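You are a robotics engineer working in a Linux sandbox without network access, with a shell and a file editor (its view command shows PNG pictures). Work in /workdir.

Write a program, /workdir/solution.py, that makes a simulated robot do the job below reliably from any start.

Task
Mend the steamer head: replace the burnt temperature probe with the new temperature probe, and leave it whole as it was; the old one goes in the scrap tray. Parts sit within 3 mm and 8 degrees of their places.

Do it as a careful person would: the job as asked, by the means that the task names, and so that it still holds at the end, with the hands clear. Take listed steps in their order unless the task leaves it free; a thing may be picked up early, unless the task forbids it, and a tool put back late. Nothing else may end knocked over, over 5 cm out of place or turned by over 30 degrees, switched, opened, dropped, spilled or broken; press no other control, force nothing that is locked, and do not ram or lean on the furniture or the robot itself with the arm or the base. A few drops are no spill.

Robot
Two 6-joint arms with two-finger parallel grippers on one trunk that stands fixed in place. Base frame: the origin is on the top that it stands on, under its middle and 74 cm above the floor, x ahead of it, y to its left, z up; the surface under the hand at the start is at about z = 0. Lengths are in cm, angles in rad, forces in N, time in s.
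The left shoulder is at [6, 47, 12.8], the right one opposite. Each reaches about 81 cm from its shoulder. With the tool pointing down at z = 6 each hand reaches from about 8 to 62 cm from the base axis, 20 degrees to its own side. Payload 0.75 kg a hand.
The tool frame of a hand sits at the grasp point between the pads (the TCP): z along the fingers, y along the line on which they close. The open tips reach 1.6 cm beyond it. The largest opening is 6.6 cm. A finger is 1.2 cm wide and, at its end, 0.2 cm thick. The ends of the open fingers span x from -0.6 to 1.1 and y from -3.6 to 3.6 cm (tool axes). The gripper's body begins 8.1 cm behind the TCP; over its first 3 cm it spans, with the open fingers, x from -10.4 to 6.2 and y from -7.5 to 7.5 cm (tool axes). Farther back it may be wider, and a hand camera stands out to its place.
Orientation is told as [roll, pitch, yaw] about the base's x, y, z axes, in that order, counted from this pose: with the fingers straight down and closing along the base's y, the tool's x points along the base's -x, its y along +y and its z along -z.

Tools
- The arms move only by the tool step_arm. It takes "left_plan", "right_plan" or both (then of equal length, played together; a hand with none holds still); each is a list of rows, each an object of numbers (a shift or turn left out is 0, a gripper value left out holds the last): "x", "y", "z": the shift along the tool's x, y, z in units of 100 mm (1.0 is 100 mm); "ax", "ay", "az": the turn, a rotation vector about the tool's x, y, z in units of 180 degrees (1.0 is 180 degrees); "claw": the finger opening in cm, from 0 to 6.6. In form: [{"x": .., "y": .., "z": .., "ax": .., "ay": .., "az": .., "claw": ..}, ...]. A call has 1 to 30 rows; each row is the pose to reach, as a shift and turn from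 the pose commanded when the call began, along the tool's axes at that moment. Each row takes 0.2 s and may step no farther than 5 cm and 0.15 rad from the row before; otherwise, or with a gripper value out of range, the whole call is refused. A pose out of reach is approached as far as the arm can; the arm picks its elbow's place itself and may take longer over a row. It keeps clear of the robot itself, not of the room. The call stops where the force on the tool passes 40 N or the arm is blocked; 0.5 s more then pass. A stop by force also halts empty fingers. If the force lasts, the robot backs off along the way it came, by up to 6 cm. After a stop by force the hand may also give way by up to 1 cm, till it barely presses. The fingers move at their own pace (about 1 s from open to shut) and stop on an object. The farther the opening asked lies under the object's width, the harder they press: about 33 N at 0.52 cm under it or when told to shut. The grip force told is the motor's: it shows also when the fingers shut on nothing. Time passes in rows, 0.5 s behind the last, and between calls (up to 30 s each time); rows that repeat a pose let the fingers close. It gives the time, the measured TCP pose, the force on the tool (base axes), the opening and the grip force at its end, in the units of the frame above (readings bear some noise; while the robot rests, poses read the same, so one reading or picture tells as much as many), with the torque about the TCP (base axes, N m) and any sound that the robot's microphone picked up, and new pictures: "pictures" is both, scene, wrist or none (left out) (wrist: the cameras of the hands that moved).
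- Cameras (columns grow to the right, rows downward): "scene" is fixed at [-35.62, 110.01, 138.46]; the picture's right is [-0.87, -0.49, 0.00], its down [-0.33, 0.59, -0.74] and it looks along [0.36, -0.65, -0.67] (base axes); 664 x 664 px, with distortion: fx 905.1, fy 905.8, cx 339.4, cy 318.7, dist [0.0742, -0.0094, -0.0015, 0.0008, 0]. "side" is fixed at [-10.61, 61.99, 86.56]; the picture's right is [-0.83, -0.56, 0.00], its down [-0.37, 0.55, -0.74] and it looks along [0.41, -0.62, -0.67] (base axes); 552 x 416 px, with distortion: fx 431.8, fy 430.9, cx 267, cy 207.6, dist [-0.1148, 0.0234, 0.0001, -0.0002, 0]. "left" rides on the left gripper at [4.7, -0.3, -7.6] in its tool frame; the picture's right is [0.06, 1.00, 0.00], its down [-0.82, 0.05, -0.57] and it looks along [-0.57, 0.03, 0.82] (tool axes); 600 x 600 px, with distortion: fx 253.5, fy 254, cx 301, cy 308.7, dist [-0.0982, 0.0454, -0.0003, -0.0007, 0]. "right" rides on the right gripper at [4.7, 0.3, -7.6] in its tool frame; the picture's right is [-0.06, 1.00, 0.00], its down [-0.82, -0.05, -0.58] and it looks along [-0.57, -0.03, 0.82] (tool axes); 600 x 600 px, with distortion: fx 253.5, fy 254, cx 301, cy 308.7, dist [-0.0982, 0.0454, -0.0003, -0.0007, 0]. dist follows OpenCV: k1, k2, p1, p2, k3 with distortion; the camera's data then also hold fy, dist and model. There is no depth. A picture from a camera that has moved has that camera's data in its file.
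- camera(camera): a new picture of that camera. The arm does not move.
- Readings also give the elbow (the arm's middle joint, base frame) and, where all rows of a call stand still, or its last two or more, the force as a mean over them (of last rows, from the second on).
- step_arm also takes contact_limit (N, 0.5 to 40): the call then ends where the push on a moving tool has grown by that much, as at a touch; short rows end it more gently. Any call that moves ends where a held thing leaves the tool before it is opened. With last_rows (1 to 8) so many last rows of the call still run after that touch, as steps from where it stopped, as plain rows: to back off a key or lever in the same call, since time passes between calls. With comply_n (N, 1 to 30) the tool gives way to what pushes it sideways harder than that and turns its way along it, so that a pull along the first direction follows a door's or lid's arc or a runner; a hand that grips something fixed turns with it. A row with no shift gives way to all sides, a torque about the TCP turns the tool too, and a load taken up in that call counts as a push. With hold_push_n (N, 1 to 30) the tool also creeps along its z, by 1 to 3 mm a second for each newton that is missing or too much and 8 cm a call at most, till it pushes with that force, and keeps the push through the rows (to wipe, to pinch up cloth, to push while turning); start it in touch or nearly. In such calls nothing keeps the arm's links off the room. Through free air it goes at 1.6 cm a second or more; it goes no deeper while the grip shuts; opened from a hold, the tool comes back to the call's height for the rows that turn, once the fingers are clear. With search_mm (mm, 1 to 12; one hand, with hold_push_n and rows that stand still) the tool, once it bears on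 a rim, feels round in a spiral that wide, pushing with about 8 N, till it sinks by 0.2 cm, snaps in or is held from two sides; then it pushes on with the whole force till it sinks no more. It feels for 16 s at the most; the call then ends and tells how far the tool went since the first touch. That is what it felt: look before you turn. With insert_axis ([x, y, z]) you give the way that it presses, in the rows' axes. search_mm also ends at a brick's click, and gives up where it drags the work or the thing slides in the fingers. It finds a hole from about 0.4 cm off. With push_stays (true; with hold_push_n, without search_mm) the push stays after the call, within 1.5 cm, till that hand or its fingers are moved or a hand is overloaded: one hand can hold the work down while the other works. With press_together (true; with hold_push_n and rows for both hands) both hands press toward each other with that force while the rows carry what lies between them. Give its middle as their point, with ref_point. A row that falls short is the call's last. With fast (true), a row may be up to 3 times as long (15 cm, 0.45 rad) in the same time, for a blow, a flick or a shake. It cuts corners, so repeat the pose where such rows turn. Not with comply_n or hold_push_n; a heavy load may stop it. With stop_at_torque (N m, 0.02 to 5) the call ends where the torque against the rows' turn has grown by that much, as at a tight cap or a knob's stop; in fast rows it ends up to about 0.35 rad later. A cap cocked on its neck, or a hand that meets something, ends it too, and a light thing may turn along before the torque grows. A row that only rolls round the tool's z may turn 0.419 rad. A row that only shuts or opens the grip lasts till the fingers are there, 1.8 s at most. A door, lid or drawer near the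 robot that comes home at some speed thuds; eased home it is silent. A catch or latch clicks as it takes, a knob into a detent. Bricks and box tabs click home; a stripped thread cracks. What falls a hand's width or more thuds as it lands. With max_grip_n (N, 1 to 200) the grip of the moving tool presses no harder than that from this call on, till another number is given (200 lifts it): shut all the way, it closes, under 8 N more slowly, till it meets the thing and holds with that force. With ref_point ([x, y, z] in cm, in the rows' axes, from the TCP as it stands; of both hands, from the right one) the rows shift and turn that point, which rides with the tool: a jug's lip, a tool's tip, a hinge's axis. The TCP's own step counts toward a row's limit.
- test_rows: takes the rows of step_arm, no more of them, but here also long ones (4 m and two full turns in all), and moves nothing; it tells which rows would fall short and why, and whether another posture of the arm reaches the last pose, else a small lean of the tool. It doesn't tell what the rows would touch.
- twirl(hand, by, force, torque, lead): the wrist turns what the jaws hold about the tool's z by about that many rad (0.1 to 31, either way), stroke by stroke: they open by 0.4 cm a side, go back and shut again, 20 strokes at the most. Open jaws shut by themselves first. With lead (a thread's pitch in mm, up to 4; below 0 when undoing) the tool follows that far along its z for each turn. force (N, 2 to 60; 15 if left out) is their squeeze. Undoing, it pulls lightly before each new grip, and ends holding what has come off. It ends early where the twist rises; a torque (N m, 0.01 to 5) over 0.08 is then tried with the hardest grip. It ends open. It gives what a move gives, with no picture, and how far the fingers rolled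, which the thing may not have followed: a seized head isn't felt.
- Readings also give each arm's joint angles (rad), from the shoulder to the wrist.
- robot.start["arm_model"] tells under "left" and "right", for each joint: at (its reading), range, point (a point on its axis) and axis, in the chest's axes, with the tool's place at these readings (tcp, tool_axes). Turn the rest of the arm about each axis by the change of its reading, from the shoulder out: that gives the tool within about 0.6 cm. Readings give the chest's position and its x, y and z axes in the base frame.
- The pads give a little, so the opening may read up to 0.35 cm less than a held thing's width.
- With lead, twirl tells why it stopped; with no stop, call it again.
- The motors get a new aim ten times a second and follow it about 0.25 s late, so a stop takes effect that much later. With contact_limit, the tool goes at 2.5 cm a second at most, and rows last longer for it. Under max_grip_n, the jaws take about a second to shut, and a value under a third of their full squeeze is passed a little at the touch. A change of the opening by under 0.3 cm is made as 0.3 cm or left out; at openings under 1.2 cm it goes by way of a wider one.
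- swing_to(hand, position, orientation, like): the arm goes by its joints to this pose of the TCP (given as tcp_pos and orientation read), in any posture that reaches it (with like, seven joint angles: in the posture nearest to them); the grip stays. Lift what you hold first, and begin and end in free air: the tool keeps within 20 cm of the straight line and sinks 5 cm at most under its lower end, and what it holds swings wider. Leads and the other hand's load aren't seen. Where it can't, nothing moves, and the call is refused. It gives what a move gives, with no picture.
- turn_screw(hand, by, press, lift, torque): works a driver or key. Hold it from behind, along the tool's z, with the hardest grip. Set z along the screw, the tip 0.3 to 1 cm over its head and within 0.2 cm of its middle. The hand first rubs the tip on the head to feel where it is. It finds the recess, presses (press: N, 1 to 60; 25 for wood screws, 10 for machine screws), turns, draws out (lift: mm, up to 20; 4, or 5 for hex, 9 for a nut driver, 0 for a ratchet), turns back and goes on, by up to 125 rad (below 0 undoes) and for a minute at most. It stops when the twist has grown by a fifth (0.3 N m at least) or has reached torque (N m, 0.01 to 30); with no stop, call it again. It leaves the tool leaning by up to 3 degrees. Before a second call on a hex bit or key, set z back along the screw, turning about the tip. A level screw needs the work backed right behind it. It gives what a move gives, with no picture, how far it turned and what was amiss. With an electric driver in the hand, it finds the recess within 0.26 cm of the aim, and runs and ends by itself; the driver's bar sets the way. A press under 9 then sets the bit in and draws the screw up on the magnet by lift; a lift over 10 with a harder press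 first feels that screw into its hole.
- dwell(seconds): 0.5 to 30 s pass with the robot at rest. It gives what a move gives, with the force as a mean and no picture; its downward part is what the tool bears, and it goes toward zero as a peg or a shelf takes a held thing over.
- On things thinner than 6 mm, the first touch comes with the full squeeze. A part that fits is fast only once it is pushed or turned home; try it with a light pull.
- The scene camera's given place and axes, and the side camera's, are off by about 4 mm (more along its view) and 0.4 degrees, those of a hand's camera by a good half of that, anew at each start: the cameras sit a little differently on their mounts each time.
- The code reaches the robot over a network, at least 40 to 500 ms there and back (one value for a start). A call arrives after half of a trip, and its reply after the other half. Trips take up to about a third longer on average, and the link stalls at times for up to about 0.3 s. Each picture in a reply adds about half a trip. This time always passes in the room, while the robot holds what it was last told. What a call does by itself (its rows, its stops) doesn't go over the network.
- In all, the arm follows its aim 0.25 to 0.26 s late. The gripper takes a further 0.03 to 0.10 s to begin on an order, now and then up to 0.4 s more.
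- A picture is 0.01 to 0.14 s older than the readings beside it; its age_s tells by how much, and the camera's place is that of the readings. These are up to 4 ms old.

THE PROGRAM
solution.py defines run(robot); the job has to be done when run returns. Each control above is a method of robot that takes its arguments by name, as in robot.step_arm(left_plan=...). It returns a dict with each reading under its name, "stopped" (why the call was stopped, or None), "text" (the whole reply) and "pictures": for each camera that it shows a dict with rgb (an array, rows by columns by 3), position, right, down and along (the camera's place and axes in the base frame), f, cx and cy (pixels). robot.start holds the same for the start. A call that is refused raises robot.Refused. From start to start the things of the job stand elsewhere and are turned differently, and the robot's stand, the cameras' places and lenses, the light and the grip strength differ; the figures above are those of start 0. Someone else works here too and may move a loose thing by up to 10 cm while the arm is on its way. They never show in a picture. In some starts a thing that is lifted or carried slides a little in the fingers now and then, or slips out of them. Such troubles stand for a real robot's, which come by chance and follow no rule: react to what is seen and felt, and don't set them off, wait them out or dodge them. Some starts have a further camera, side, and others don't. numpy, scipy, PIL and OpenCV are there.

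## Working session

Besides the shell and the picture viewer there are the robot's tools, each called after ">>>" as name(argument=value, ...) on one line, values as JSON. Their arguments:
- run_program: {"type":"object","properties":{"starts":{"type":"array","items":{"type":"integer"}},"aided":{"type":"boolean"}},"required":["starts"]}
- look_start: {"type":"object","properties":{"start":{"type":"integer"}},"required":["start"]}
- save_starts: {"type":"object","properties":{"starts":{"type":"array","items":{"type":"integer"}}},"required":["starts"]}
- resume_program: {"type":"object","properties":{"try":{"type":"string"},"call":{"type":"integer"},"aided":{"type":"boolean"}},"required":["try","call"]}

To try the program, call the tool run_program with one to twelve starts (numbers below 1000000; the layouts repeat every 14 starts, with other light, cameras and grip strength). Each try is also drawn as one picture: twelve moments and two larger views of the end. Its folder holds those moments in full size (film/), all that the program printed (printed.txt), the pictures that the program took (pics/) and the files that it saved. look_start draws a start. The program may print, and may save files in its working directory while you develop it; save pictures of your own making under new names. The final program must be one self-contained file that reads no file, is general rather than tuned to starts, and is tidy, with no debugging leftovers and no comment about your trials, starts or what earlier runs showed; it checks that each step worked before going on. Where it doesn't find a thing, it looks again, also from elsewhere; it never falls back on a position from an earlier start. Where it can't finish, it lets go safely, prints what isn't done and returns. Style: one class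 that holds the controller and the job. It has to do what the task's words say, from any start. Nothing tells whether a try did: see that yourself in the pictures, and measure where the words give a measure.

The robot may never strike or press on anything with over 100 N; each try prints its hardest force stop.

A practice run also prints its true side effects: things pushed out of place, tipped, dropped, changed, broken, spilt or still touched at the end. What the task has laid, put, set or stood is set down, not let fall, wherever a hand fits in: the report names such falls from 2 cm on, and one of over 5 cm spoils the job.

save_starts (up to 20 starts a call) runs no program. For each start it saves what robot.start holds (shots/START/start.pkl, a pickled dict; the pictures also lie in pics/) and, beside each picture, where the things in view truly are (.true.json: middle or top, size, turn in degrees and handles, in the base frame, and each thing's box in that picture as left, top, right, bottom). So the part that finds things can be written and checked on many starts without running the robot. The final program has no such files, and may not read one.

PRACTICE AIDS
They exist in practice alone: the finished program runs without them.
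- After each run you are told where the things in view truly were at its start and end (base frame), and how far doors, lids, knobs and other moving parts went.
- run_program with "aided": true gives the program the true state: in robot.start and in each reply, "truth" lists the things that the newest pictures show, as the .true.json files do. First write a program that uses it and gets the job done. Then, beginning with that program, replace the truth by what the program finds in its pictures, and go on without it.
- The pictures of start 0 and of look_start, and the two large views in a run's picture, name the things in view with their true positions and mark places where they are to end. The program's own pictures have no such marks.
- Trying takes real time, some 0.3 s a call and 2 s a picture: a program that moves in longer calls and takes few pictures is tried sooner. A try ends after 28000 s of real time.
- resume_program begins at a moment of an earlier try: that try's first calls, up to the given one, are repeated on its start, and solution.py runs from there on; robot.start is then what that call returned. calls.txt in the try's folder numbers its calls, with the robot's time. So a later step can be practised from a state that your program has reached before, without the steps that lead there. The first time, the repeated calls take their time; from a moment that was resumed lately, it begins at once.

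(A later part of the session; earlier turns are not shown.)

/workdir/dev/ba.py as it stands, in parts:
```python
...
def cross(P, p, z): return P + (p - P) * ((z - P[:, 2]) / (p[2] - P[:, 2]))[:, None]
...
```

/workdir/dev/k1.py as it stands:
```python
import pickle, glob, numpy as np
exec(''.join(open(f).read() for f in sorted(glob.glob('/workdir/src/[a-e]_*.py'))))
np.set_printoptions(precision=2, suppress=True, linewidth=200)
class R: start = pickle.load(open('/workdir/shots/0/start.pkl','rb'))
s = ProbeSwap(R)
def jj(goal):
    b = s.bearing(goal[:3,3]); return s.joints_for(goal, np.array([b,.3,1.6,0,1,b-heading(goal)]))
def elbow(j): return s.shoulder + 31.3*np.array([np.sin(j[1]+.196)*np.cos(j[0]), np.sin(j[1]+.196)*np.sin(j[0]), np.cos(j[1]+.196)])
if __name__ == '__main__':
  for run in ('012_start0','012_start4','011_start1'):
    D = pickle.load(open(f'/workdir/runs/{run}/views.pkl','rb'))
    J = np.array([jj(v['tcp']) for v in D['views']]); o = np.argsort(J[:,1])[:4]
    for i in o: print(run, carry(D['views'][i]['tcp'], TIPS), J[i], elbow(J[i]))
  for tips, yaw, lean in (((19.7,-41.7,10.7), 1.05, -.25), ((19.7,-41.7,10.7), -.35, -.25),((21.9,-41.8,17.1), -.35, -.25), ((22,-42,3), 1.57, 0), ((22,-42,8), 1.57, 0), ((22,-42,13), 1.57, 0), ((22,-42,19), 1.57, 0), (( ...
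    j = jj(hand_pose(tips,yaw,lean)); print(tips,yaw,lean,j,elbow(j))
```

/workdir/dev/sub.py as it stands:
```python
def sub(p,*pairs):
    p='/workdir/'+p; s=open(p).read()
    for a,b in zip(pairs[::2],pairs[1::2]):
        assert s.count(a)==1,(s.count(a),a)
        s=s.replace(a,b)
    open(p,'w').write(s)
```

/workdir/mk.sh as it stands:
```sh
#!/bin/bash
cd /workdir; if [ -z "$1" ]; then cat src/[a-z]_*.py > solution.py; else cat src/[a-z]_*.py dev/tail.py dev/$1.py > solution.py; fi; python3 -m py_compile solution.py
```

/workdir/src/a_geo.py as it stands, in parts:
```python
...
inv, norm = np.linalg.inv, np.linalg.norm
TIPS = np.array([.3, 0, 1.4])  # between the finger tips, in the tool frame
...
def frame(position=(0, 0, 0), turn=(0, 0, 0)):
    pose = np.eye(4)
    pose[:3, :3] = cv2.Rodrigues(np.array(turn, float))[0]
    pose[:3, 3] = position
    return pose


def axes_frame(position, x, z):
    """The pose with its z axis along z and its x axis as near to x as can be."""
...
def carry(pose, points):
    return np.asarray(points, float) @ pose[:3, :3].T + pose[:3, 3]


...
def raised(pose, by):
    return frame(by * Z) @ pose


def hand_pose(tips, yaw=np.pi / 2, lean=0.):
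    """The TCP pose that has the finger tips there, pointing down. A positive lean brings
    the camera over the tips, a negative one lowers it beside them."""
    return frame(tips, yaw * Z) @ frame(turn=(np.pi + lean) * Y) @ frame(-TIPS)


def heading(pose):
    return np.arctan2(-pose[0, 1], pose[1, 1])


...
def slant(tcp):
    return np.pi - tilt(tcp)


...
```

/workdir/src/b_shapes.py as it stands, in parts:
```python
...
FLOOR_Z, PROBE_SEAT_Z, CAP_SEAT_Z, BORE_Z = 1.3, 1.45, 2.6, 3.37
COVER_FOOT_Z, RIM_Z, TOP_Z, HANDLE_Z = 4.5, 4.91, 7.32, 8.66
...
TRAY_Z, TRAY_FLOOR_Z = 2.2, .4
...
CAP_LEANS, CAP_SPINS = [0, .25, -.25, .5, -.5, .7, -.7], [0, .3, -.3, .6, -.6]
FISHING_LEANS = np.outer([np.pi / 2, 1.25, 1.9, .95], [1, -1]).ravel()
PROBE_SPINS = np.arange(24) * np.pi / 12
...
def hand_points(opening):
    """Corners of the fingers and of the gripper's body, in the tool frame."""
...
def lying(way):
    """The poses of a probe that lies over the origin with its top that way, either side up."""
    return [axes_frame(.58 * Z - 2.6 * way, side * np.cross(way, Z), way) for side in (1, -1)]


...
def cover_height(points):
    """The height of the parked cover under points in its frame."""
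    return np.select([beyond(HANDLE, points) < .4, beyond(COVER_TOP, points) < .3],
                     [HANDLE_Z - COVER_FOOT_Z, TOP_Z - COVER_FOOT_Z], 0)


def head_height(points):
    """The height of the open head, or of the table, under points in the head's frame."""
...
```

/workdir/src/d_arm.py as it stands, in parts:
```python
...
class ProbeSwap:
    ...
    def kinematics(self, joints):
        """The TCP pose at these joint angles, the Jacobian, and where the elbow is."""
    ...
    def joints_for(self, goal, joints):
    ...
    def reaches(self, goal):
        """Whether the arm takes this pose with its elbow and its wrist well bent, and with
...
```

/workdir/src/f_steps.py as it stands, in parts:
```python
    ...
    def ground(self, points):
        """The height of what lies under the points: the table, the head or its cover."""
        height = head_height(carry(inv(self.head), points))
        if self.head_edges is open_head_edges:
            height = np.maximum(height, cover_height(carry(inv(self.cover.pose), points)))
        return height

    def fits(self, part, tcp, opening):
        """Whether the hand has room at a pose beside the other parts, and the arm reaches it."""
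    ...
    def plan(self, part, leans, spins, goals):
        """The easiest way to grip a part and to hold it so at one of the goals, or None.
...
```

```bash
cd /workdir; cat src/f_steps.py; cat sum.sh tr.sh dev/sub.py dev/off.py
```

```text
    # ---- handling

    def ground(self, points):
        """The height of what lies under the points: the table, the head or its cover."""
        height = head_height(carry(inv(self.head), points))
        if self.head_edges is open_head_edges:
            height = np.maximum(height, cover_height(carry(inv(self.cover.pose), points)))
        return height

    def fits(self, part, tcp, opening):
        """Whether the hand has room at a pose beside the other parts, and the arm reaches it."""
        points = carry(tcp, hand_points(opening))
        if part is not self.cover and (points[:, 2] < self.ground(points) - .2).any():
            return False
        for other in (self.cap, self.old, self.new):
            if other is not part and other.pose is not None:
                if within(other.profile + (.2, 0), carry(inv(other.pose), points)).any():
                    return False
        return self.reaches(tcp)

    def plan(self, part, leans, spins, goals):
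        """The easiest way to grip a part and to hold it so at one of the goals, or None.
        The hand's leans from the part's axis come in order of preference; spins are about it."""
        options = []
        for (rank, lean), spin in product(enumerate(leans), spins):
            pose, turn = part.pose, frame(turn=spin * Z)
            grip = hand_pose(part.grip * Z, lean=lean) @ frame(.42 * abs(np.sin(lean)) * Z)
            if part.profile is PROBE:
                pose = axes_frame(pose[:3, 3], np.cross(pose[:3, 2], Z) + .1 * X * pose[2, 2],
                                  pose[:3, 2]) @ turn
            else:
                grip = turn @ grip
            if slant(pose @ grip) < 1 and -.55 < heading(pose @ grip) < 2.65:
                options += [SimpleNamespace(pose=pose, grip=grip, goal=goal, effort=.2 * rank
                                            + effort(pose @ grip) + effort(goal @ grip))
                            for goal in goals if slant(goal @ grip) < 1]
        for opening, option in product((2, 1), sorted(options, key=lambda option: option.effort)):
            tcp, option.opening = option.pose @ option.grip, part.width + opening
            if (all(self.fits(part, tcp @ frame(-back * Z), option.opening) for back in (0, 2, 4.5))
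                    and self.reaches(raised(tcp, 6))
                    and self.fits(part, option.goal @ option.grip, part.width + 1)):
                return option

    def take(self, part, plan):
        """Grip a part as planned, looking at it once more on the way."""
        if not plan:
            raise Mishap(f'the hand cannot get at the {part.name}')
        part.pose, grip = plan.pose, plan.grip
        self.travel(part.pose @ grip @ frame(-4.5 * Z), claw=plan.opening)
        self.settle(part.pose @ grip @ frame(-2.6 * Z), tolerance=.2)
        found = self.refit(part, self.look(), part.pose)
        if found.share > part.share:
            part.pose = found.pose
        elif beyond(RIM_OUT, carry(inv(self.head) @ part.pose, [part.middle])) > 0:
            raise Mishap(f'the {part.name} is not where it was')
        self.settle(part.pose @ grip, 1, .12)
        self.fingers(0)
        if abs(self.opening - part.width) > .3:
            raise Mishap(f'the {part.name} was not gripped')
        hold = inv(self.tcp) @ part.pose
        hold = axes_frame(hold[:3, 3], hold[:3, 0], hold[:3, 2] * [1, 0, 1])
        hold[1, 3] = 0  # the pads centre and square what they close on
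        self.held, self.hold, part.seated = part, hold, False

    def check_hold(self):
        """Look how the part now sits in the fingers; gives how far it has shifted there."""
        part, view = self.held, self.look()
        pads, before = view.tcp @ frame(TIPS - Z), view.tcp @ self.hold
        guesses = [raised(pads @ frame(turn=turn * Y) @ inv(pads) @ before, -slide)
                   for turn in (0, -.2, .2, -.4, .4) for slide in (0, .6)]
        found = best((fit([view], part.edges, guess, (.2, .06, .25, .02, .06, .03), 7, pads, 3)
                      for guess in guesses), part.share)
        if not found:
            raise Mishap(f'the {part.name} does not sit well in the fingers')
        self.hold = inv(view.tcp) @ found.pose
        return norm(gap(found.pose, before)[:3])

    def holding_at(self, pose):
        """The TCP pose that brings the held part to pose."""
        return pose @ inv(self.hold)

    def lift(self):
        """Draw the held part straight up, off its seat if it has one, to its carrying height."""
        start = self.tcp
        for rise in np.arange(.7, 2.6, .3):
            self.move(raised(start, rise), free=False)
            if self.tcp[2, 3] > start[2, 3] + .45:
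                break
        else:
            raise Mishap(f'the {self.held.name} does not come off')
        self.move(raised(start, max(self.held.aloft - (start @ self.hold)[2, 3], .7)), 1.5)

    def bring(self, goal):
        """Right the lifted part, and carry it to over goal."""
        aloft, pose = self.held.aloft, self.tcp @ self.hold
        if norm(gap(goal, pose)[3:]) > 1.2:
            self.move(hand_pose((*carry(self.tcp, TIPS)[:2], aloft + 2.8)), 2)
        elif pose[:3, 2] @ goal[:3, 2] < .99:
            self.move(self.holding_at(axes_frame(pose[:3, 3], pose[:3, 0], goal[:3, 2])), 2)
        self.move(self.holding_at(raised(goal, aloft - goal[2, 3])), 2)

    def fetch(self, part, plan):
        self.take(part, plan)
        if part is self.cover:
            self.head_edges = None
        self.lift()
        self.bring(plan.goal)

    def release(self):
        part, self.held = self.held, None
        self.relax()
        part.pose = self.tcp @ self.hold
        self.fingers(part.width + 1.4)
        self.move(self.tcp @ frame(-3.5 * Z), 1)

    def set_down(self, pose):
        self.settle(self.holding_at(raised(pose, 1.3)), 1.5, .25)
        self.lower(self.holding_at(pose), 1)
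        self.release()

    def offer(self, pose, depth):
        """Line the held part up over its seat and feel it that deep in; true if it got there."""
        self.settle(self.holding_at(raised(pose, depth + 1)), 1.5, .25)
        if self.check_hold() > .6:
            return False
        if not self.fits(self.held, self.holding_at(pose), self.held.width + .5):
            raise Mishap(f'the {self.held.name} needs a new grip')
        self.settle(self.holding_at(raised(pose, depth + .35)), 1, .1, self.hold[:3, 3])
        if depth > 1:
            height = self.lower(self.holding_at(raised(pose, depth - .8)), 0)
            if height > .3 or self.check_hold() > .4:
                return False
        if self.lower(self.holding_at(pose), .6) > .4:
            self.check_hold()
        return (self.tcp @ self.hold)[2, 3] - pose[2, 3] < .7

    def seat(self, pose, depth, snaps):
        """Put the held part into its seat, press it till it snaps if it does so, and let go."""
        part = self.held
        for _ in range(4):
            self.heard = ''
            if self.offer(pose, depth) and (not snaps or self.press(self.holding_at(pose), 34)):
                part.seated = True
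                self.release()
                part.pose = pose
                return
            self.lift()
        raise Mishap(f'the {part.name} does not go home')

    def back_off(self):
        """Set down what is held, at its resting place if the way there is free, and raise the hand."""
        part = self.held
        if part and self.opening < part.width - .4:
            self.held, part.pose, self.album = None, self.tcp @ self.hold, []
        elif part and part.rest is not None:
            rest, part.rest = part.rest, None
            self.lift()
            self.bring(rest)
            self.set_down(rest)
        elif part:
            self.lower(self.tcp, 9)
            self.release()
        self.relax()
        self.fingers(min(max(self.opening, 2.6), 6.6))
        self.move(raised(self.tcp, max(13 - carry(self.tcp, TIPS)[2], 1)), 1.5, free=False)

    def at_home(self, part, height, shift):
        """Whether a part is within that shift of its seat, and square to it."""
        pose = inv(raised(self.head, height)) @ part.pose
        angle = tilt(pose) if part.profile is PROBE else norm(gap(pose, np.eye(4))[3:])
        return norm(carry(pose, part.middle) - part.middle) < shift and angle < .13

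    # ---- the steps: each looks, and gives True if it sees its work done; else it acts

    def remove_cover(self):
        cover = self.cover
        if cover.pose is not self.head:
            pose = inv(self.head) @ self.locate(cover)
            if tilt(pose) < .1 and beyond(RIM_OUT, carry(pose, COVER_TOP[:, 0])).min() > 0:
                self.head_edges = open_head_edges
                return True
        cover.rest = self.head @ frame((-16.6, 2, -COVER_FOOT_Z))
        self.fetch(cover, self.plan(cover, [0, .25, -.25, .5], [0, np.pi], [cover.rest]))
        self.set_down(cover.rest)

    def remove_cap(self):
        cap = self.cap
        axis = carry(inv(self.head) @ self.locate(cap), np.outer(range(5), Z))
        if norm(axis[:, :2], axis=1).min() > 1.8:
            return True
        cap.rest = self.head @ frame((0, 4.4, FLOOR_Z))
        self.fetch(cap, self.plan(cap, CAP_LEANS, CAP_SPINS, [cap.rest]))
        self.set_down(cap.rest)
        cap.pose = cap.rest @ frame((0, -.5, .55), .38 * X)  # its wires push it over

    def scrap_old_probe(self):
        old, tray = self.old, self.tray
        self.locate(tray)
        x, y, z = carry(inv(tray.pose) @ self.locate(old), old.middle)
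        if abs(x) < 4.7 and abs(y) < 3.5 and z < 3.3:
            return True
        goals = [frame(tray.pose[:3, 3] + TRAY_FLOOR_Z * Z) @ pose
                 for pose in [np.eye(4), *lying(Y), *lying(-Y)]]
        plan = self.plan(old, [0, *FISHING_LEANS, .3, -.3, .6, -.6], PROBE_SPINS, goals)
        self.fetch(old, plan)
        place = tray.pose[:3, 3]
        if self.refit(tray, self.look(), tray.pose).share < tray.share:
            plan.goal = frame(self.locate(tray)[:3, 3] - place) @ plan.goal
            self.bring(plan.goal)
        self.set_down(plan.goal)

    def fit_new_probe(self):
        new, home = self.new, raised(self.head, PROBE_SEAT_Z)
        self.locate(new)
        if self.at_home(new, PROBE_SEAT_Z, .4):
            return True
        plan = (self.plan(new, [-.3, -.45, -.15, 0, -.6, -.75], PROBE_SPINS, [home])
                or self.plan(new, [.67], PROBE_SPINS, [home @ frame(turn=Z)]))
        if plan:
            new.rest = plan.pose
            self.fetch(new, plan)
            self.seat(plan.goal, BORE_Z - PROBE_SEAT_Z, False)
        else:
            # It has fallen: lay it on the parked cover, where the hand can come at it aslant.
            bench = frame(carry(self.locate(self.cover), (0, 6.3, TOP_Z)))
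            plan = self.plan(new, FISHING_LEANS, PROBE_SPINS, [bench @ pose for pose in lying(-X)])
            new.rest = None
            self.fetch(new, plan)
            self.set_down(plan.goal)

    def refit_cap(self):
        cap, home = self.cap, raised(self.head, CAP_SEAT_Z)
        self.locate(cap)
        if cap.seated and self.at_home(cap, CAP_SEAT_Z, .35):
            return True
        cap.rest = self.head @ frame((0, 4.4, FLOOR_Z))
        self.fetch(cap, self.plan(cap, CAP_LEANS, CAP_SPINS, [home]))
        self.seat(home, 3.55, True)

    def refit_cover(self):
        cover = self.cover
        self.locate(cover)
        if cover.seated and self.at_home(cover, 0, .6):
            return True
        cover.rest = self.head @ frame((-16.6, 2, -COVER_FOOT_Z))
        self.fetch(cover, self.plan(cover, [0, .25, -.25, .5], [0, np.pi], [self.head]))
        self.seat(self.head, .5, True)

    def run(self):
        steps = [(self.survey, 'find the steamer head'),
                 (self.remove_cover, 'take off the cover'),
                 (self.remove_cap, 'pull off the contact cap'),
                 (self.scrap_old_probe, 'put the burnt probe in the scrap tray'),
                 (self.fit_new_probe, 'put in the new probe'),
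                 (self.refit_cap, 'press on the contact cap'),
                 (self.refit_cover, 'press on the cover')]
        while steps and self.carry_out(*steps[0]):
            steps.pop(0)
        self.get_clear()
        print('Not done: ' + '; '.join(text for _, text in steps) if steps else 'The head is mended.')

    def carry_out(self, step, text):
        for _ in range(10):
            try:
                if step():
                    return True
            except Mishap as mishap:
                print(f'On the way to {text}: {mishap}.')
                self.get_clear()
        return False

    def get_clear(self):
        for _ in range(3):
            with suppress(Mishap):
                return self.back_off()


def run(robot):
    ProbeSwap(robot).run()
#!/bin/bash
# sum.sh 013 : one line per try + troubles
for d in /workdir/runs/$1*; do echo "== $(basename $d) $(tail -1 $d/printed.txt | cut -c1-80) $(tail -1 $d/log.txt | cut -c1-20)"; grep -E "MISHAP|NO |stopped|thud|Error|left the|knock|crack" $d/log.txt | sed "s/temperature //; s/the commanded.*measured//" | cut -c1-${2:-150} | head -${3:-8}; done
#!/bin/bash
/workdir/pr.sh $1 ${2:-150} | grep -v "fix jump"
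def sub(p,*pairs):
    p='/workdir/'+p; s=open(p).read()
    for a,b in zip(pairs[::2],pairs[1::2]):
        assert s.count(a)==1,(s.count(a),a)
        s=s.replace(a,b)
    open(p,'w').write(s)
import sys, pickle, glob, json, os
exec(''.join(open(f).read() for f in sorted(glob.glob('/workdir/src/[abc]_*.py'))))
from vis import show
np.set_printoptions(precision=2, suppress=True, linewidth=200)
def rpy(p, o): return frame(p, o[2]*Z) @ frame(turn=o[1]*Y) @ frame(turn=o[0]*X) @ frame(turn=np.pi*Y)
def old(run):
    log = pickle.load(open(f'/workdir/runs/{run}/log.pkl', 'rb')); fs = sorted(glob.glob(f'/workdir/runs/{run}/pics/*right.png'))
    L = [(t, r) for t, r, _ in log if 'right' in r.get('pictures', {})]; out = []
    for f, (t, r) in zip(fs[-len(L):], L):
        v = make_view(r['pictures']['right'], r['right_opening']); v.tag = t; v.path = f; v.truth = r.get('truth'); v.tool = rpy(r['right_tcp_pos'], r['right_orientation']); out.append(v)
    return out
def draw(v, shape, pose, k=3, half=65, g=.6, centre=None, mask=False):
    e = shape((inv(pose) @ v.camera)[:3, 3]); uv = project(v, e[:, 0], pose); seen = sample(v.free, uv[None])[0] > 250
    c = np.round(np.median(uv, 0)) if centre is None else np.array(centre); im = v.image.clip(0, 255).copy()
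    if mask: im[v.free == 0, 2] = 120
    im = cv2.getRectSubPix(im.astype(np.uint8), (2*half, 2*half), (c[0]-.5, c[1]-.5)); im = cv2.resize(im, None, fx=k, fy=k, interpolation=cv2.INTER_CUBIC); im = (255*(im/255.)**g).astype(np.uint8)
    for u, s in zip(uv, seen):
        if abs(u).max() < 3000: cv2.circle(im, tuple(int(a) for a in ((u - c + half + .5)*k - .5)*16), 16, (0, 255, 0) if s else (255, 0, 255), -1, cv2.LINE_AA, 4)
    return im
HEAD = frame((31.6, -21, 0))
def fix(v, shape, reach=16, tries=25):
    r = fit([v], shape, HEAD, (.6,.035), reach, v.camera, tries); r = fit([v], shape, r.pose, (.6,.035), 3, v.camera); v.camera = HEAD @ inv(r.pose) @ v.camera; return r
def new(run):
    d = (glob.glob(f'/workdir/runs/{run}') or glob.glob(f'/workdir/runs/{run}*'))[0]; D = pickle.load(open(d + '/views.pkl', 'rb')); fs = sorted(glob.glob(d + '/pics/*right.png'))[-len(D['views']):]; out = []
    for f, x in zip(fs, D['views']):
        c = json.load(open(f.replace('.png', '.json'))); c['rgb'] = cv2.imread(f)[..., ::-1]; v = make_view(c, x['opening']); v.head = D['head']; vars(v).update(x); v.path = f; out.append(v)
    return out
```

```bash
cd /workdir/dev; sed -i 's/\[a-e\]_\*\.py/[a-z]_*.py/' k1.py; cat > k2.py <<'EOF'
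from k1 import *
import time
s.head = frame((31.6,-21,0)); s.cover.pose = s.head; s.cap.pose, s.old.pose = raised(s.head, CAP_SEAT_Z), raised(s.head, PROBE_SEAT_Z)
def show(name, f):
    t = time.time(); p = f()
    if not p: print(name, 'NONE', '%.1fs' % (time.time()-t)); return
    a, b = p.pose @ p.grip, p.goal @ p.grip
    print(name, 'take slant %.2f yaw %.2f tips' % (slant(a), heading(a)), carry(a, TIPS), '| goal slant %.2f yaw %.2f' % (slant(b), heading(b)), carry(b, TIPS), 'op', p.opening, '%.1fs' % (time.time()-t))
    return p
rest = s.head @ frame((-16.6, 2, -COVER_FOOT_Z))
show('cover', lambda: s.plan(s.cover, [0,.25,-.25,.5], [0,np.pi], [rest]))
s.cover.pose = rest; s.head_edges = open_head_edges
crest = s.head @ frame((0,4.4,FLOOR_Z))
show('cap', lambda: s.plan(s.cap, CAP_LEANS, CAP_SPINS, [crest]))
s.cap.pose = crest @ frame((0,-.5,.55), .38*X)
for tp in ((22,-42),(33,-47),(21,-47)):
  goals = [frame((*tp, TRAY_FLOOR_Z)) @ pose for pose in [np.eye(4), *lying(Y), *lying(-Y)]]
  s.old.pose = raised(s.head, PROBE_SEAT_Z)
  show('old', lambda: s.plan(s.old, [0,*FISHING_LEANS,.3,-.3,.6,-.6], PROBE_SPINS, goals))
  for a in (0,1,2,3,4,5):
    s.old.pose = frame((30,-37,0)) @ lying(np.array([np.cos(a),np.sin(a),0]))[0]
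    show(' old lying %d' % a, lambda: s.plan(s.old, [0,*FISHING_LEANS,.3,-.3,.6,-.6], PROBE_SPINS, goals))
s.old.pose = frame((25,-44,.4))
home = raised(s.head, PROBE_SEAT_Z)
def newplan(): return s.plan(s.new, [-.3,-.45,-.15,0,-.6,-.75], PROBE_SPINS, [home]) or s.plan(s.new, [.67], PROBE_SPINS, [home @ frame(turn=Z)])
for xy in ((46,-1.9),(41.2,6.6),(18.4,5.9),(30,0),(46,10)):
    s.new.pose = frame((*xy,0)); show('new %s' % (xy,), newplan)
bench = frame(carry(rest,(0,6.3,TOP_Z)))
s.new.pose = bench @ lying(-X)[0]; show('new on bench', newplan)
for a in range(6):
    s.new.pose = frame((30,-3,0)) @ lying(np.array([np.cos(a),np.sin(a),0]))[0]
    show(' new lying %d direct' % a, newplan)
    show(' new lying %d fish' % a, lambda: s.plan(s.new, FISHING_LEANS, PROBE_SPINS, [bench @ p for p in lying(-X)]))
s.new.pose = home
show('cap back', lambda: s.plan(s.cap, CAP_LEANS, CAP_SPINS, [raised(s.head, CAP_SEAT_Z)]))
s.cap.pose = raised(s.head, CAP_SEAT_Z)
show('cover back', lambda: s.plan(s.cover, [0,.25,-.25,.5], [0,np.pi], [s.head]))
s.cover.pose = frame((7,-27,-COVER_FOOT_Z)); show('cover moved', lambda: s.plan(s.cover, [0,.25,-.25,.5], [0,np.pi], [s.head]))
s.cover.pose = frame((5,-19,-COVER_FOOT_Z)); show('cover moved', lambda: s.plan(s.cover, [0,.25,-.25,.5], [0,np.pi], [s.head]))
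EOF
python3 k2.py
```

```text
cover take slant 0.00 yaw 1.57 tips [ 31.6  -21.     7.65] | goal slant 0.00 yaw 1.57 [ 15.   -19.     3.15] op 3.52 0.0s
cap take slant 0.00 yaw 1.57 tips [ 31.6 -21.    4.9] | goal slant 0.00 yaw 1.57 [ 31.6 -16.6   3.6] op 4.02 0.0s
old take slant 0.00 yaw 1.57 tips [ 31.6  -21.     4.15] | goal slant 0.00 yaw 1.57 [ 22.  -42.    3.1] op 3.06 0.0s
 old lying 0 take slant 0.00 yaw -0.00 tips [ 30.1  -37.     0.16] | goal slant 0.00 yaw 1.57 [ 22.   -41.9    0.56] op 3.06 0.0s
 old lying 1 take slant 0.00 yaw 1.00 tips [ 30.05 -36.92   0.16] | goal slant 0.00 yaw 1.57 [ 22.   -41.9    0.56] op 3.06 0.0s
 old lying 2 take slant 0.00 yaw 2.00 tips [ 29.96 -36.91   0.16] | goal slant 0.00 yaw 1.57 [ 22.   -41.9    0.56] op 3.06 0.0s
 old lying 3 take slant 0.00 yaw -0.14 tips [ 29.9  -36.99   0.16] | goal slant 0.00 yaw 1.57 [ 22.   -42.1    0.56] op 3.06 0.0s
 old lying 4 take slant 0.00 yaw 0.86 tips [ 29.93 -37.08   0.16] | goal slant 0.00 yaw 1.57 [ 22.   -42.1    0.56] op 3.06 0.0s
 old lying 5 take slant 0.00 yaw 1.86 tips [ 30.03 -37.1    0.16] | goal slant 0.00 yaw 1.57 [ 22.   -42.1    0.56] op 3.06 0.0s
old take slant 0.00 yaw 1.57 tips [ 31.6  -21.     4.15] | goal slant 0.00 yaw 1.57 [ 33.  -47.    3.1] op 3.06 0.0s
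 old lying 0 take slant 0.00 yaw -0.00 tips [ 30.1  -37.     0.16] | goal slant 0.00 yaw 1.57 [ 33.   -46.9    0.56] op 3.06 0.0s
 old lying 1 take slant 0.00 yaw 1.00 tips [ 30.05 -36.92   0.16] | goal slant 0.00 yaw 1.57 [ 33.   -46.9    0.56] op 3.06 0.0s
 old lying 2 take slant 0.00 yaw 2.00 tips [ 29.96 -36.91   0.16] | goal slant 0.00 yaw 1.57 [ 33.   -46.9    0.56] op 3.06 0.0s
 old lying 3 take slant 0.00 yaw -0.14 tips [ 29.9  -36.99   0.16] | goal slant 0.00 yaw 1.57 [ 33.   -47.1    0.56] op 3.06 0.0s
 old lying 4 take slant 0.00 yaw 0.86 tips [ 29.93 -37.08   0.16] | goal slant 0.00 yaw 1.57 [ 33.   -47.1    0.56] op 3.06 0.0s
 old lying 5 take slant 0.00 yaw 1.86 tips [ 30.03 -37.1    0.16] | goal slant 0.00 yaw 1.57 [ 33.   -47.1    0.56] op 3.06 0.0s
old take slant 0.00 yaw 1.57 tips [ 31.6  -21.     4.15] | goal slant 0.00 yaw 1.57 [ 21.  -47.    3.1] op 3.06 0.0s
 old lying 0 take slant 0.00 yaw -0.00 tips [ 30.1  -37.     0.16] | goal slant 0.00 yaw 1.57 [ 21.   -46.9    0.56] op 3.06 0.0s
 old lying 1 take slant 0.00 yaw 1.00 tips [ 30.05 -36.92   0.16] | goal slant 0.00 yaw 1.57 [ 21.   -46.9    0.56] op 3.06 0.0s
 old lying 2 take slant 0.00 yaw 2.00 tips [ 29.96 -36.91   0.16] | goal slant 0.00 yaw 1.57 [ 21.   -46.9    0.56] op 3.06 0.0s
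 old lying 3 take slant 0.00 yaw -0.14 tips [ 29.9  -36.99   0.16] | goal slant 0.00 yaw 1.57 [ 21.   -47.1    0.56] op 3.06 0.0s
 old lying 4 take slant 0.00 yaw 0.86 tips [ 29.93 -37.08   0.16] | goal slant 0.00 yaw 1.57 [ 21.   -47.1    0.56] op 3.06 0.0s
 old lying 5 take slant 0.00 yaw 1.86 tips [ 30.03 -37.1    0.16] | goal slant 0.00 yaw 1.57 [ 21.   -47.1    0.56] op 3.06 0.0s
new (46, -1.9) take slant 0.30 yaw 1.31 tips [46.01 -1.86  2.78] | goal slant 0.30 yaw 1.57 [ 31.6  -20.96   4.23] op 3.06 0.0s
new (41.2, 6.6) take slant 0.45 yaw 1.31 tips [41.22  6.68  2.74] | goal slant 0.45 yaw 1.57 [ 31.6  -20.92   4.19] op 3.06 0.1s
new (18.4, 5.9) take slant 0.30 yaw 1.57 tips [18.4   5.94  2.78] | goal slant 0.30 yaw 1.57 [ 31.6  -20.96   4.23] op 3.06 0.0s
new (30, 0) take slant 0.30 yaw 1.57 tips [30.    0.04  2.78] | goal slant 0.30 yaw 1.57 [ 31.6  -20.96   4.23] op 3.06 0.0s
new (46, 10) take slant 0.75 yaw 1.31 tips [46.05 10.19  2.69] | goal slant 0.75 yaw 1.57 [ 31.6  -20.8    4.14] op 3.06 0.3s
new on bench NONE 0.0s
 new lying 0 direct NONE 0.0s
 new lying 0 fish take slant 0.00 yaw -0.00 tips [30.3  -3.    0.16] | goal slant 0.00 yaw -3.14 [ 14.7  -12.7    2.98] op 3.06 0.0s
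 new lying 1 direct NONE 0.0s
 new lying 1 fish take slant 0.00 yaw 1.00 tips [30.16 -2.75  0.16] | goal slant 0.00 yaw -3.14 [ 14.7  -12.7    2.98] op 3.06 0.0s
 new lying 2 direct NONE 0.0s
 new lying 2 fish take slant 0.00 yaw 2.00 tips [29.88 -2.73  0.16] | goal slant 0.00 yaw -3.14 [ 14.7  -12.7    2.98] op 3.06 0.0s
 new lying 3 direct NONE 0.0s
 new lying 3 fish take slant 0.00 yaw -0.14 tips [29.7  -2.96  0.16] | goal slant 0.00 yaw -0.00 [ 14.7  -12.7    2.98] op 3.06 0.0s
 new lying 4 direct NONE 0.0s
 new lying 4 fish take slant 0.00 yaw 0.86 tips [29.8  -3.23  0.16] | goal slant 0.00 yaw -0.00 [ 14.7  -12.7    2.98] op 3.06 0.0s
 new lying 5 direct NONE 0.0s
 new lying 5 fish take slant 0.00 yaw 1.86 tips [30.09 -3.29  0.16] | goal slant 0.00 yaw -0.00 [ 14.7  -12.7    2.98] op 3.06 0.0s
cap back take slant 0.38 yaw 1.57 tips [ 31.6  -17.95   3.99] | goal slant 0.00 yaw 1.57 [ 31.6 -21.    4.9] op 4.02 0.0s
cover back take slant 0.00 yaw 1.57 tips [ 15.   -19.     3.15] | goal slant 0.00 yaw 1.57 [ 31.6  -21.     7.65] op 3.52 0.0s
cover moved take slant 0.25 yaw 1.57 tips [  7.   -27.03   3.05] | goal slant 0.25 yaw 1.57 [ 31.6  -21.03   7.55] op 3.52 0.0s
cover moved take slant 0.00 yaw 1.57 tips [  5.   -19.     3.15] | goal slant 0.00 yaw 1.57 [ 31.6  -21.     7.65] op 3.52 0.0s
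```

```bash
cd /workdir/dev; cat > k3.py <<'EOF'
from k1 import *
s.head = frame((31.6,-21,0)); rest = s.head @ frame((-16.6, 2, -COVER_FOOT_Z)); s.cover.pose = rest; s.head_edges = open_head_edges
s.cap.pose = s.head @ frame((0,4.4,FLOOR_Z)) @ frame((0,-.5,.55), .38*X); s.old.pose = frame((25,-44,.4))
print(np.transpose(s.model['range'])[:, s.JOINTS])
def info(g):
    bearing = s.bearing(g[:3,3]); roll = (bearing - heading(g) + np.pi) % (2*np.pi) - np.pi
    j = s.joints_for(g, np.array([bearing,.3,1.6,0,1,roll])); p,_,e = s.kinematics(j)
    pts = carry(g, hand_points(3.06))
    return 'reach %d j %s elbow %s clear %.2f' % (s.reaches(g), j, e, (pts[:,2]-s.ground(pts)).min())
for yaw in (0,.5,1,1.3,1.57):
    g = hand_pose(carry(rest,(0,6.3,TOP_Z))+.3*Z, yaw, -.9); print('bench', yaw, info(g))
for yaw in (-.5,0,.5,1,1.57,2,2.3,2.57,2.9):
    g = hand_pose((31.6,-21,4.35), yaw, .67); print('home', yaw, info(g))
for yaw in (-.5,0,.5,1,1.57,2,2.3,2.57,2.9):
    g = hand_pose((31.6,-21,4.35), yaw, -.67); print('home-', yaw, info(g))
EOF
python3 k3.py
```

```text
[[-3.05 -1.82  0.03 -3.05 -1.83 -3.05]
 [ 3.05  1.22  3.11  3.05  2.2   3.05]]
bench 0 reach 1 j [ 1.79  0.33  2.09 -0.96  1.21  2.38] elbow [  2.7  -31.98  39.22] clear -0.01
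bench 0.5 reach 1 j [ 1.78  0.15  2.41 -1.36  0.87  2.37] elbow [  3.89 -36.93  41.59] clear -0.42
bench 1 reach 1 j [ 1.57 -0.01  2.64 -2.14  0.53  2.59] elbow [  6.02 -41.26  42.83] clear -0.42
bench 1.3 reach 0 j [ 1.33 -0.04  2.69  0.05 -0.4  -0.03] elbow [  7.12 -42.52  43.02] clear -0.01
bench 1.57 reach 1 j [ 1.1  -0.02  2.66  2.29  0.49 -2.66] elbow [  8.44 -42.2   42.9 ] clear -0.01
home -0.5 reach 1 j [0.48 0.41 1.76 0.55 1.41 0.77] elbow [ 21.53 -38.91  37.87] clear 1.50
home 0 reach 1 j [0.59 0.55 1.53 0.35 1.65 0.51] elbow [ 23.22 -35.56  35.34] clear 1.33
home 0.5 reach 1 j [0.71 0.63 1.38 0.14 1.79 0.2 ] elbow [ 22.93 -32.32  33.61] clear 1.50
home 1 reach 1 j [ 0.85  0.63  1.37 -0.1   1.8  -0.14] elbow [ 20.9  -30.08  33.46] clear 1.50
home 1.57 reach 1 j [ 1.    0.55  1.52 -0.35  1.65 -0.5 ] elbow [ 17.29 -29.59  35.26] clear 1.50
home 2 reach 1 j [ 1.09  0.44  1.71 -0.52  1.46 -0.73] elbow [ 14.4  -30.92  37.42] clear 1.50
home 2.3 reach 1 j [ 1.14  0.35  1.87 -0.63  1.29 -0.87] elbow [ 12.6  -32.67  38.99] clear 1.50
home 2.57 reach 1 j [ 1.17  0.26  2.02 -0.74  1.13 -0.98] elbow [ 11.25 -34.73  40.31] clear 0.44
home 2.9 reach 1 j [ 1.17  0.14  2.19 -0.89  0.91 -1.13] elbow [  9.98 -37.7   41.65] clear 1.50
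home- -0.5 reach 1 j [ 1.16  0.22  2.06 -0.77  1.08  2.11] elbow [ 10.99 -35.65  40.75] clear 1.50
home- 0 reach 1 j [ 1.12  0.05  2.3  -0.99  0.73  1.87] elbow [  9.31 -40.17  42.42] clear 1.50
home- 0.5 reach 1 j [ 0.95 -0.07  2.46 -1.12  0.3   1.46] elbow [  8.19 -43.95  43.14] clear 1.50
home- 1 reach 0 j [ 0.68 -0.09  2.47  1.07  0.22 -1.31] elbow [  8.63 -44.88  43.19] clear 1.50
home- 1.57 reach 1 j [ 0.47  0.05  2.3   1.    0.72 -1.86] elbow [ 12.63 -43.64  42.46] clear 1.50
home- 2 reach 1 j [ 0.43  0.19  2.1   0.81  1.03 -2.07] elbow [ 16.53 -42.2   41.1 ] clear 1.50
home- 2.3 reach 1 j [ 0.44  0.29  1.94  0.69  1.22 -2.21] elbow [ 18.97 -40.85  39.8 ] clear 1.50
home- 2.57 reach 1 j [ 0.48  0.38  1.8   0.58  1.37 -2.33] elbow [ 20.74 -39.37  38.48] clear 1.50
home- 2.9 reach 1 j [ 0.54  0.47  1.64  0.45  1.54 -2.5 ] elbow [ 22.24 -37.29  36.83] clear 1.50
```

```bash
cd /workdir/dev; cat >> k3.py <<'EOF'
print()
bench = frame(carry(rest,(0,6.3,TOP_Z))); part = s.new; part.pose = bench @ lying(-X)[0]
lean=.67; pose = part.pose; turn = frame(turn=np.pi*Z)
grip = hand_pose(part.grip * Z, lean=lean) @ frame(.42 * abs(np.sin(lean)) * Z)
pose = axes_frame(pose[:3, 3], np.cross(pose[:3, 2], Z) + .1 * X * pose[2, 2], pose[:3, 2]) @ turn
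t = pose@grip; print(slant(t), heading(t), carry(t,TIPS))
for back in (0,2,4.5): print(back, info(t@frame(-back*Z)), s.fits(part, t@frame(-back*Z), 3.06))
print(info(raised(t,6)))
g = raised(s.head, PROBE_SEAT_Z) @ frame(turn=Z) @ grip; print(info(g), s.fits(part, g, 2.06))
EOF
python3 k3.py | tail -7
```

```text
0.9007963267948966 -0.0 [ 14.9  -12.7    3.24]
0 reach 1 j [ 1.79  0.33  2.09 -0.96  1.21  2.38] elbow [  2.67 -32.04  39.26] clear 0.10 True
2 reach 1 j [ 1.83  0.31  2.07 -0.92  1.26  2.36] elbow [  2.18 -32.79  39.6 ] clear 1.35 True
4.5 reach 1 j [ 1.89  0.28  2.04 -0.88  1.32  2.34] elbow [  1.64 -33.61  39.93] clear 2.90 True
reach 1 j [ 1.79  0.19  2.04 -0.91  1.32  2.22] elbow [  3.51 -35.82  41.14] clear 6.10
reach 1 j [ 1.16  0.26  2.02 -0.75  1.12 -0.98] elbow [ 11.34 -34.66  40.26] clear 0.24 False
```

```bash
cd /workdir/dev; cat >> k3.py <<'EOF'
print()
for a in np.arange(-3,3.1,.3):
    g = raised(s.head, PROBE_SEAT_Z) @ frame(turn=a*Z) @ grip; print('%.1f %.2f' % (a, heading(g)), info(g), s.fits(part, g, 2.06))
EOF
python3 k3.py | tail -21
```

```text
-3.0 -1.43 reach 1 j [0.44 0.11 2.25 0.95 0.82 1.18] elbow [ 14.31 -43.14  41.97] clear 1.30 True
-2.7 -1.13 reach 1 j [0.42 0.21 2.1  0.81 1.03 1.04] elbow [ 17.04 -42.09  40.89] clear 1.30 True
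-2.4 -0.83 reach 1 j [0.44 0.31 1.94 0.68 1.22 0.91] elbow [ 19.46 -40.72  39.53] clear 1.30 True
-2.1 -0.53 reach 1 j [0.48 0.41 1.78 0.56 1.39 0.78] elbow [ 21.38 -39.03  38.  ] clear 1.30 True
-1.8 -0.23 reach 1 j [0.54 0.49 1.63 0.45 1.54 0.63] elbow [ 22.67 -37.09  36.45] clear 1.30 False
-1.5 0.07 reach 1 j [0.61 0.56 1.51 0.32 1.67 0.47] elbow [ 23.26 -35.05  35.04] clear 1.30 False
-1.2 0.37 reach 1 j [0.68 0.61 1.42 0.19 1.76 0.28] elbow [ 23.15 -33.1   33.97] clear 1.30 False
-0.9 0.67 reach 1 j [0.76 0.63 1.37 0.06 1.8  0.08] elbow [ 22.37 -31.43  33.41] clear 1.30 False
-0.6 0.97 reach 1 j [ 0.84  0.63  1.38 -0.08  1.8  -0.12] elbow [ 21.04 -30.21  33.47] clear 1.30 False
-0.3 1.27 reach 1 j [ 0.92  0.6   1.43 -0.22  1.74 -0.32] elbow [ 19.29 -29.58  34.13] clear 1.30 False
-0.0 1.57 reach 1 j [ 0.99  0.55  1.53 -0.35  1.65 -0.5 ] elbow [ 17.31 -29.63  35.28] clear 1.30 True
0.3 1.87 reach 1 j [ 1.06  0.48  1.66 -0.47  1.52 -0.66] elbow [ 15.29 -30.38  36.73] clear 1.30 False
0.6 2.17 reach 1 j [ 1.12  0.39  1.81 -0.59  1.36 -0.81] elbow [ 13.41 -31.82  38.29] clear 1.30 False
0.9 2.47 reach 1 j [ 1.16  0.29  1.97 -0.71  1.18 -0.94] elbow [ 11.8  -33.87  39.8 ] clear 1.30 False
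1.2 2.77 reach 1 j [ 1.17  0.19  2.13 -0.84  0.99 -1.07] elbow [ 10.53 -36.39  41.11] clear 1.30 False
1.5 3.07 reach 1 j [ 1.14  0.09  2.28 -0.98  0.78 -1.2 ] elbow [  9.58 -39.16  42.13] clear 1.30 False
1.8 -2.91 reach 1 j [ 1.07 -0.    2.4  -1.12  0.54 -1.37] elbow [  8.84 -41.83  42.8 ] clear 1.30 False
2.1 -2.61 reach 0 j [ 0.94 -0.07  2.48 -1.2   0.27 -1.62] elbow [  8.32 -43.84  43.12] clear 0.24 False
2.4 -2.31 reach 0 j [ 0.77 -0.09  2.51  0.59  0.06  2.51] elbow [  8.37 -44.7   43.19] clear 1.30 False
2.7 -2.01 reach 1 j [ 0.61 -0.06  2.47  1.2   0.34  1.54] elbow [  9.52 -44.54  43.07] clear 1.30 True
3.0 -1.71 reach 1 j [0.49 0.02 2.37 1.09 0.6  1.32] elbow [ 11.74 -43.91  42.67] clear 1.30 True
```

```bash
cd /workdir/dev; python3 - <<'EOF'
from sub import sub
sub('src/f_steps.py', '''        height = head_height(carry(inv(self.head), points))
        if self.head_edges is open_head_edges:
            height = np.maximum(height, cover_height(carry(inv(self.cover.pose), points)))
        return height
''', '''        return np.maximum(head_height(carry(inv(self.head), points)),
                          cover_height(carry(inv(self.cover.pose), points)))
''', '[home @ frame(turn=Z)]', '[home @ frame(turn=-2.2 * Z)]')
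EOF
sed -i 's/frame(turn=Z)/frame(turn=-2.2*Z)/' k2.py; python3 k2.py | grep bench; cd ..; ./mk.sh y2
```

```text
new on bench take slant 0.90 yaw -0.00 tips [ 14.9  -12.7    3.24] | goal slant 0.67 yaw -0.63 [ 31.47 -20.9    4.15] op 3.06 0.0s
```

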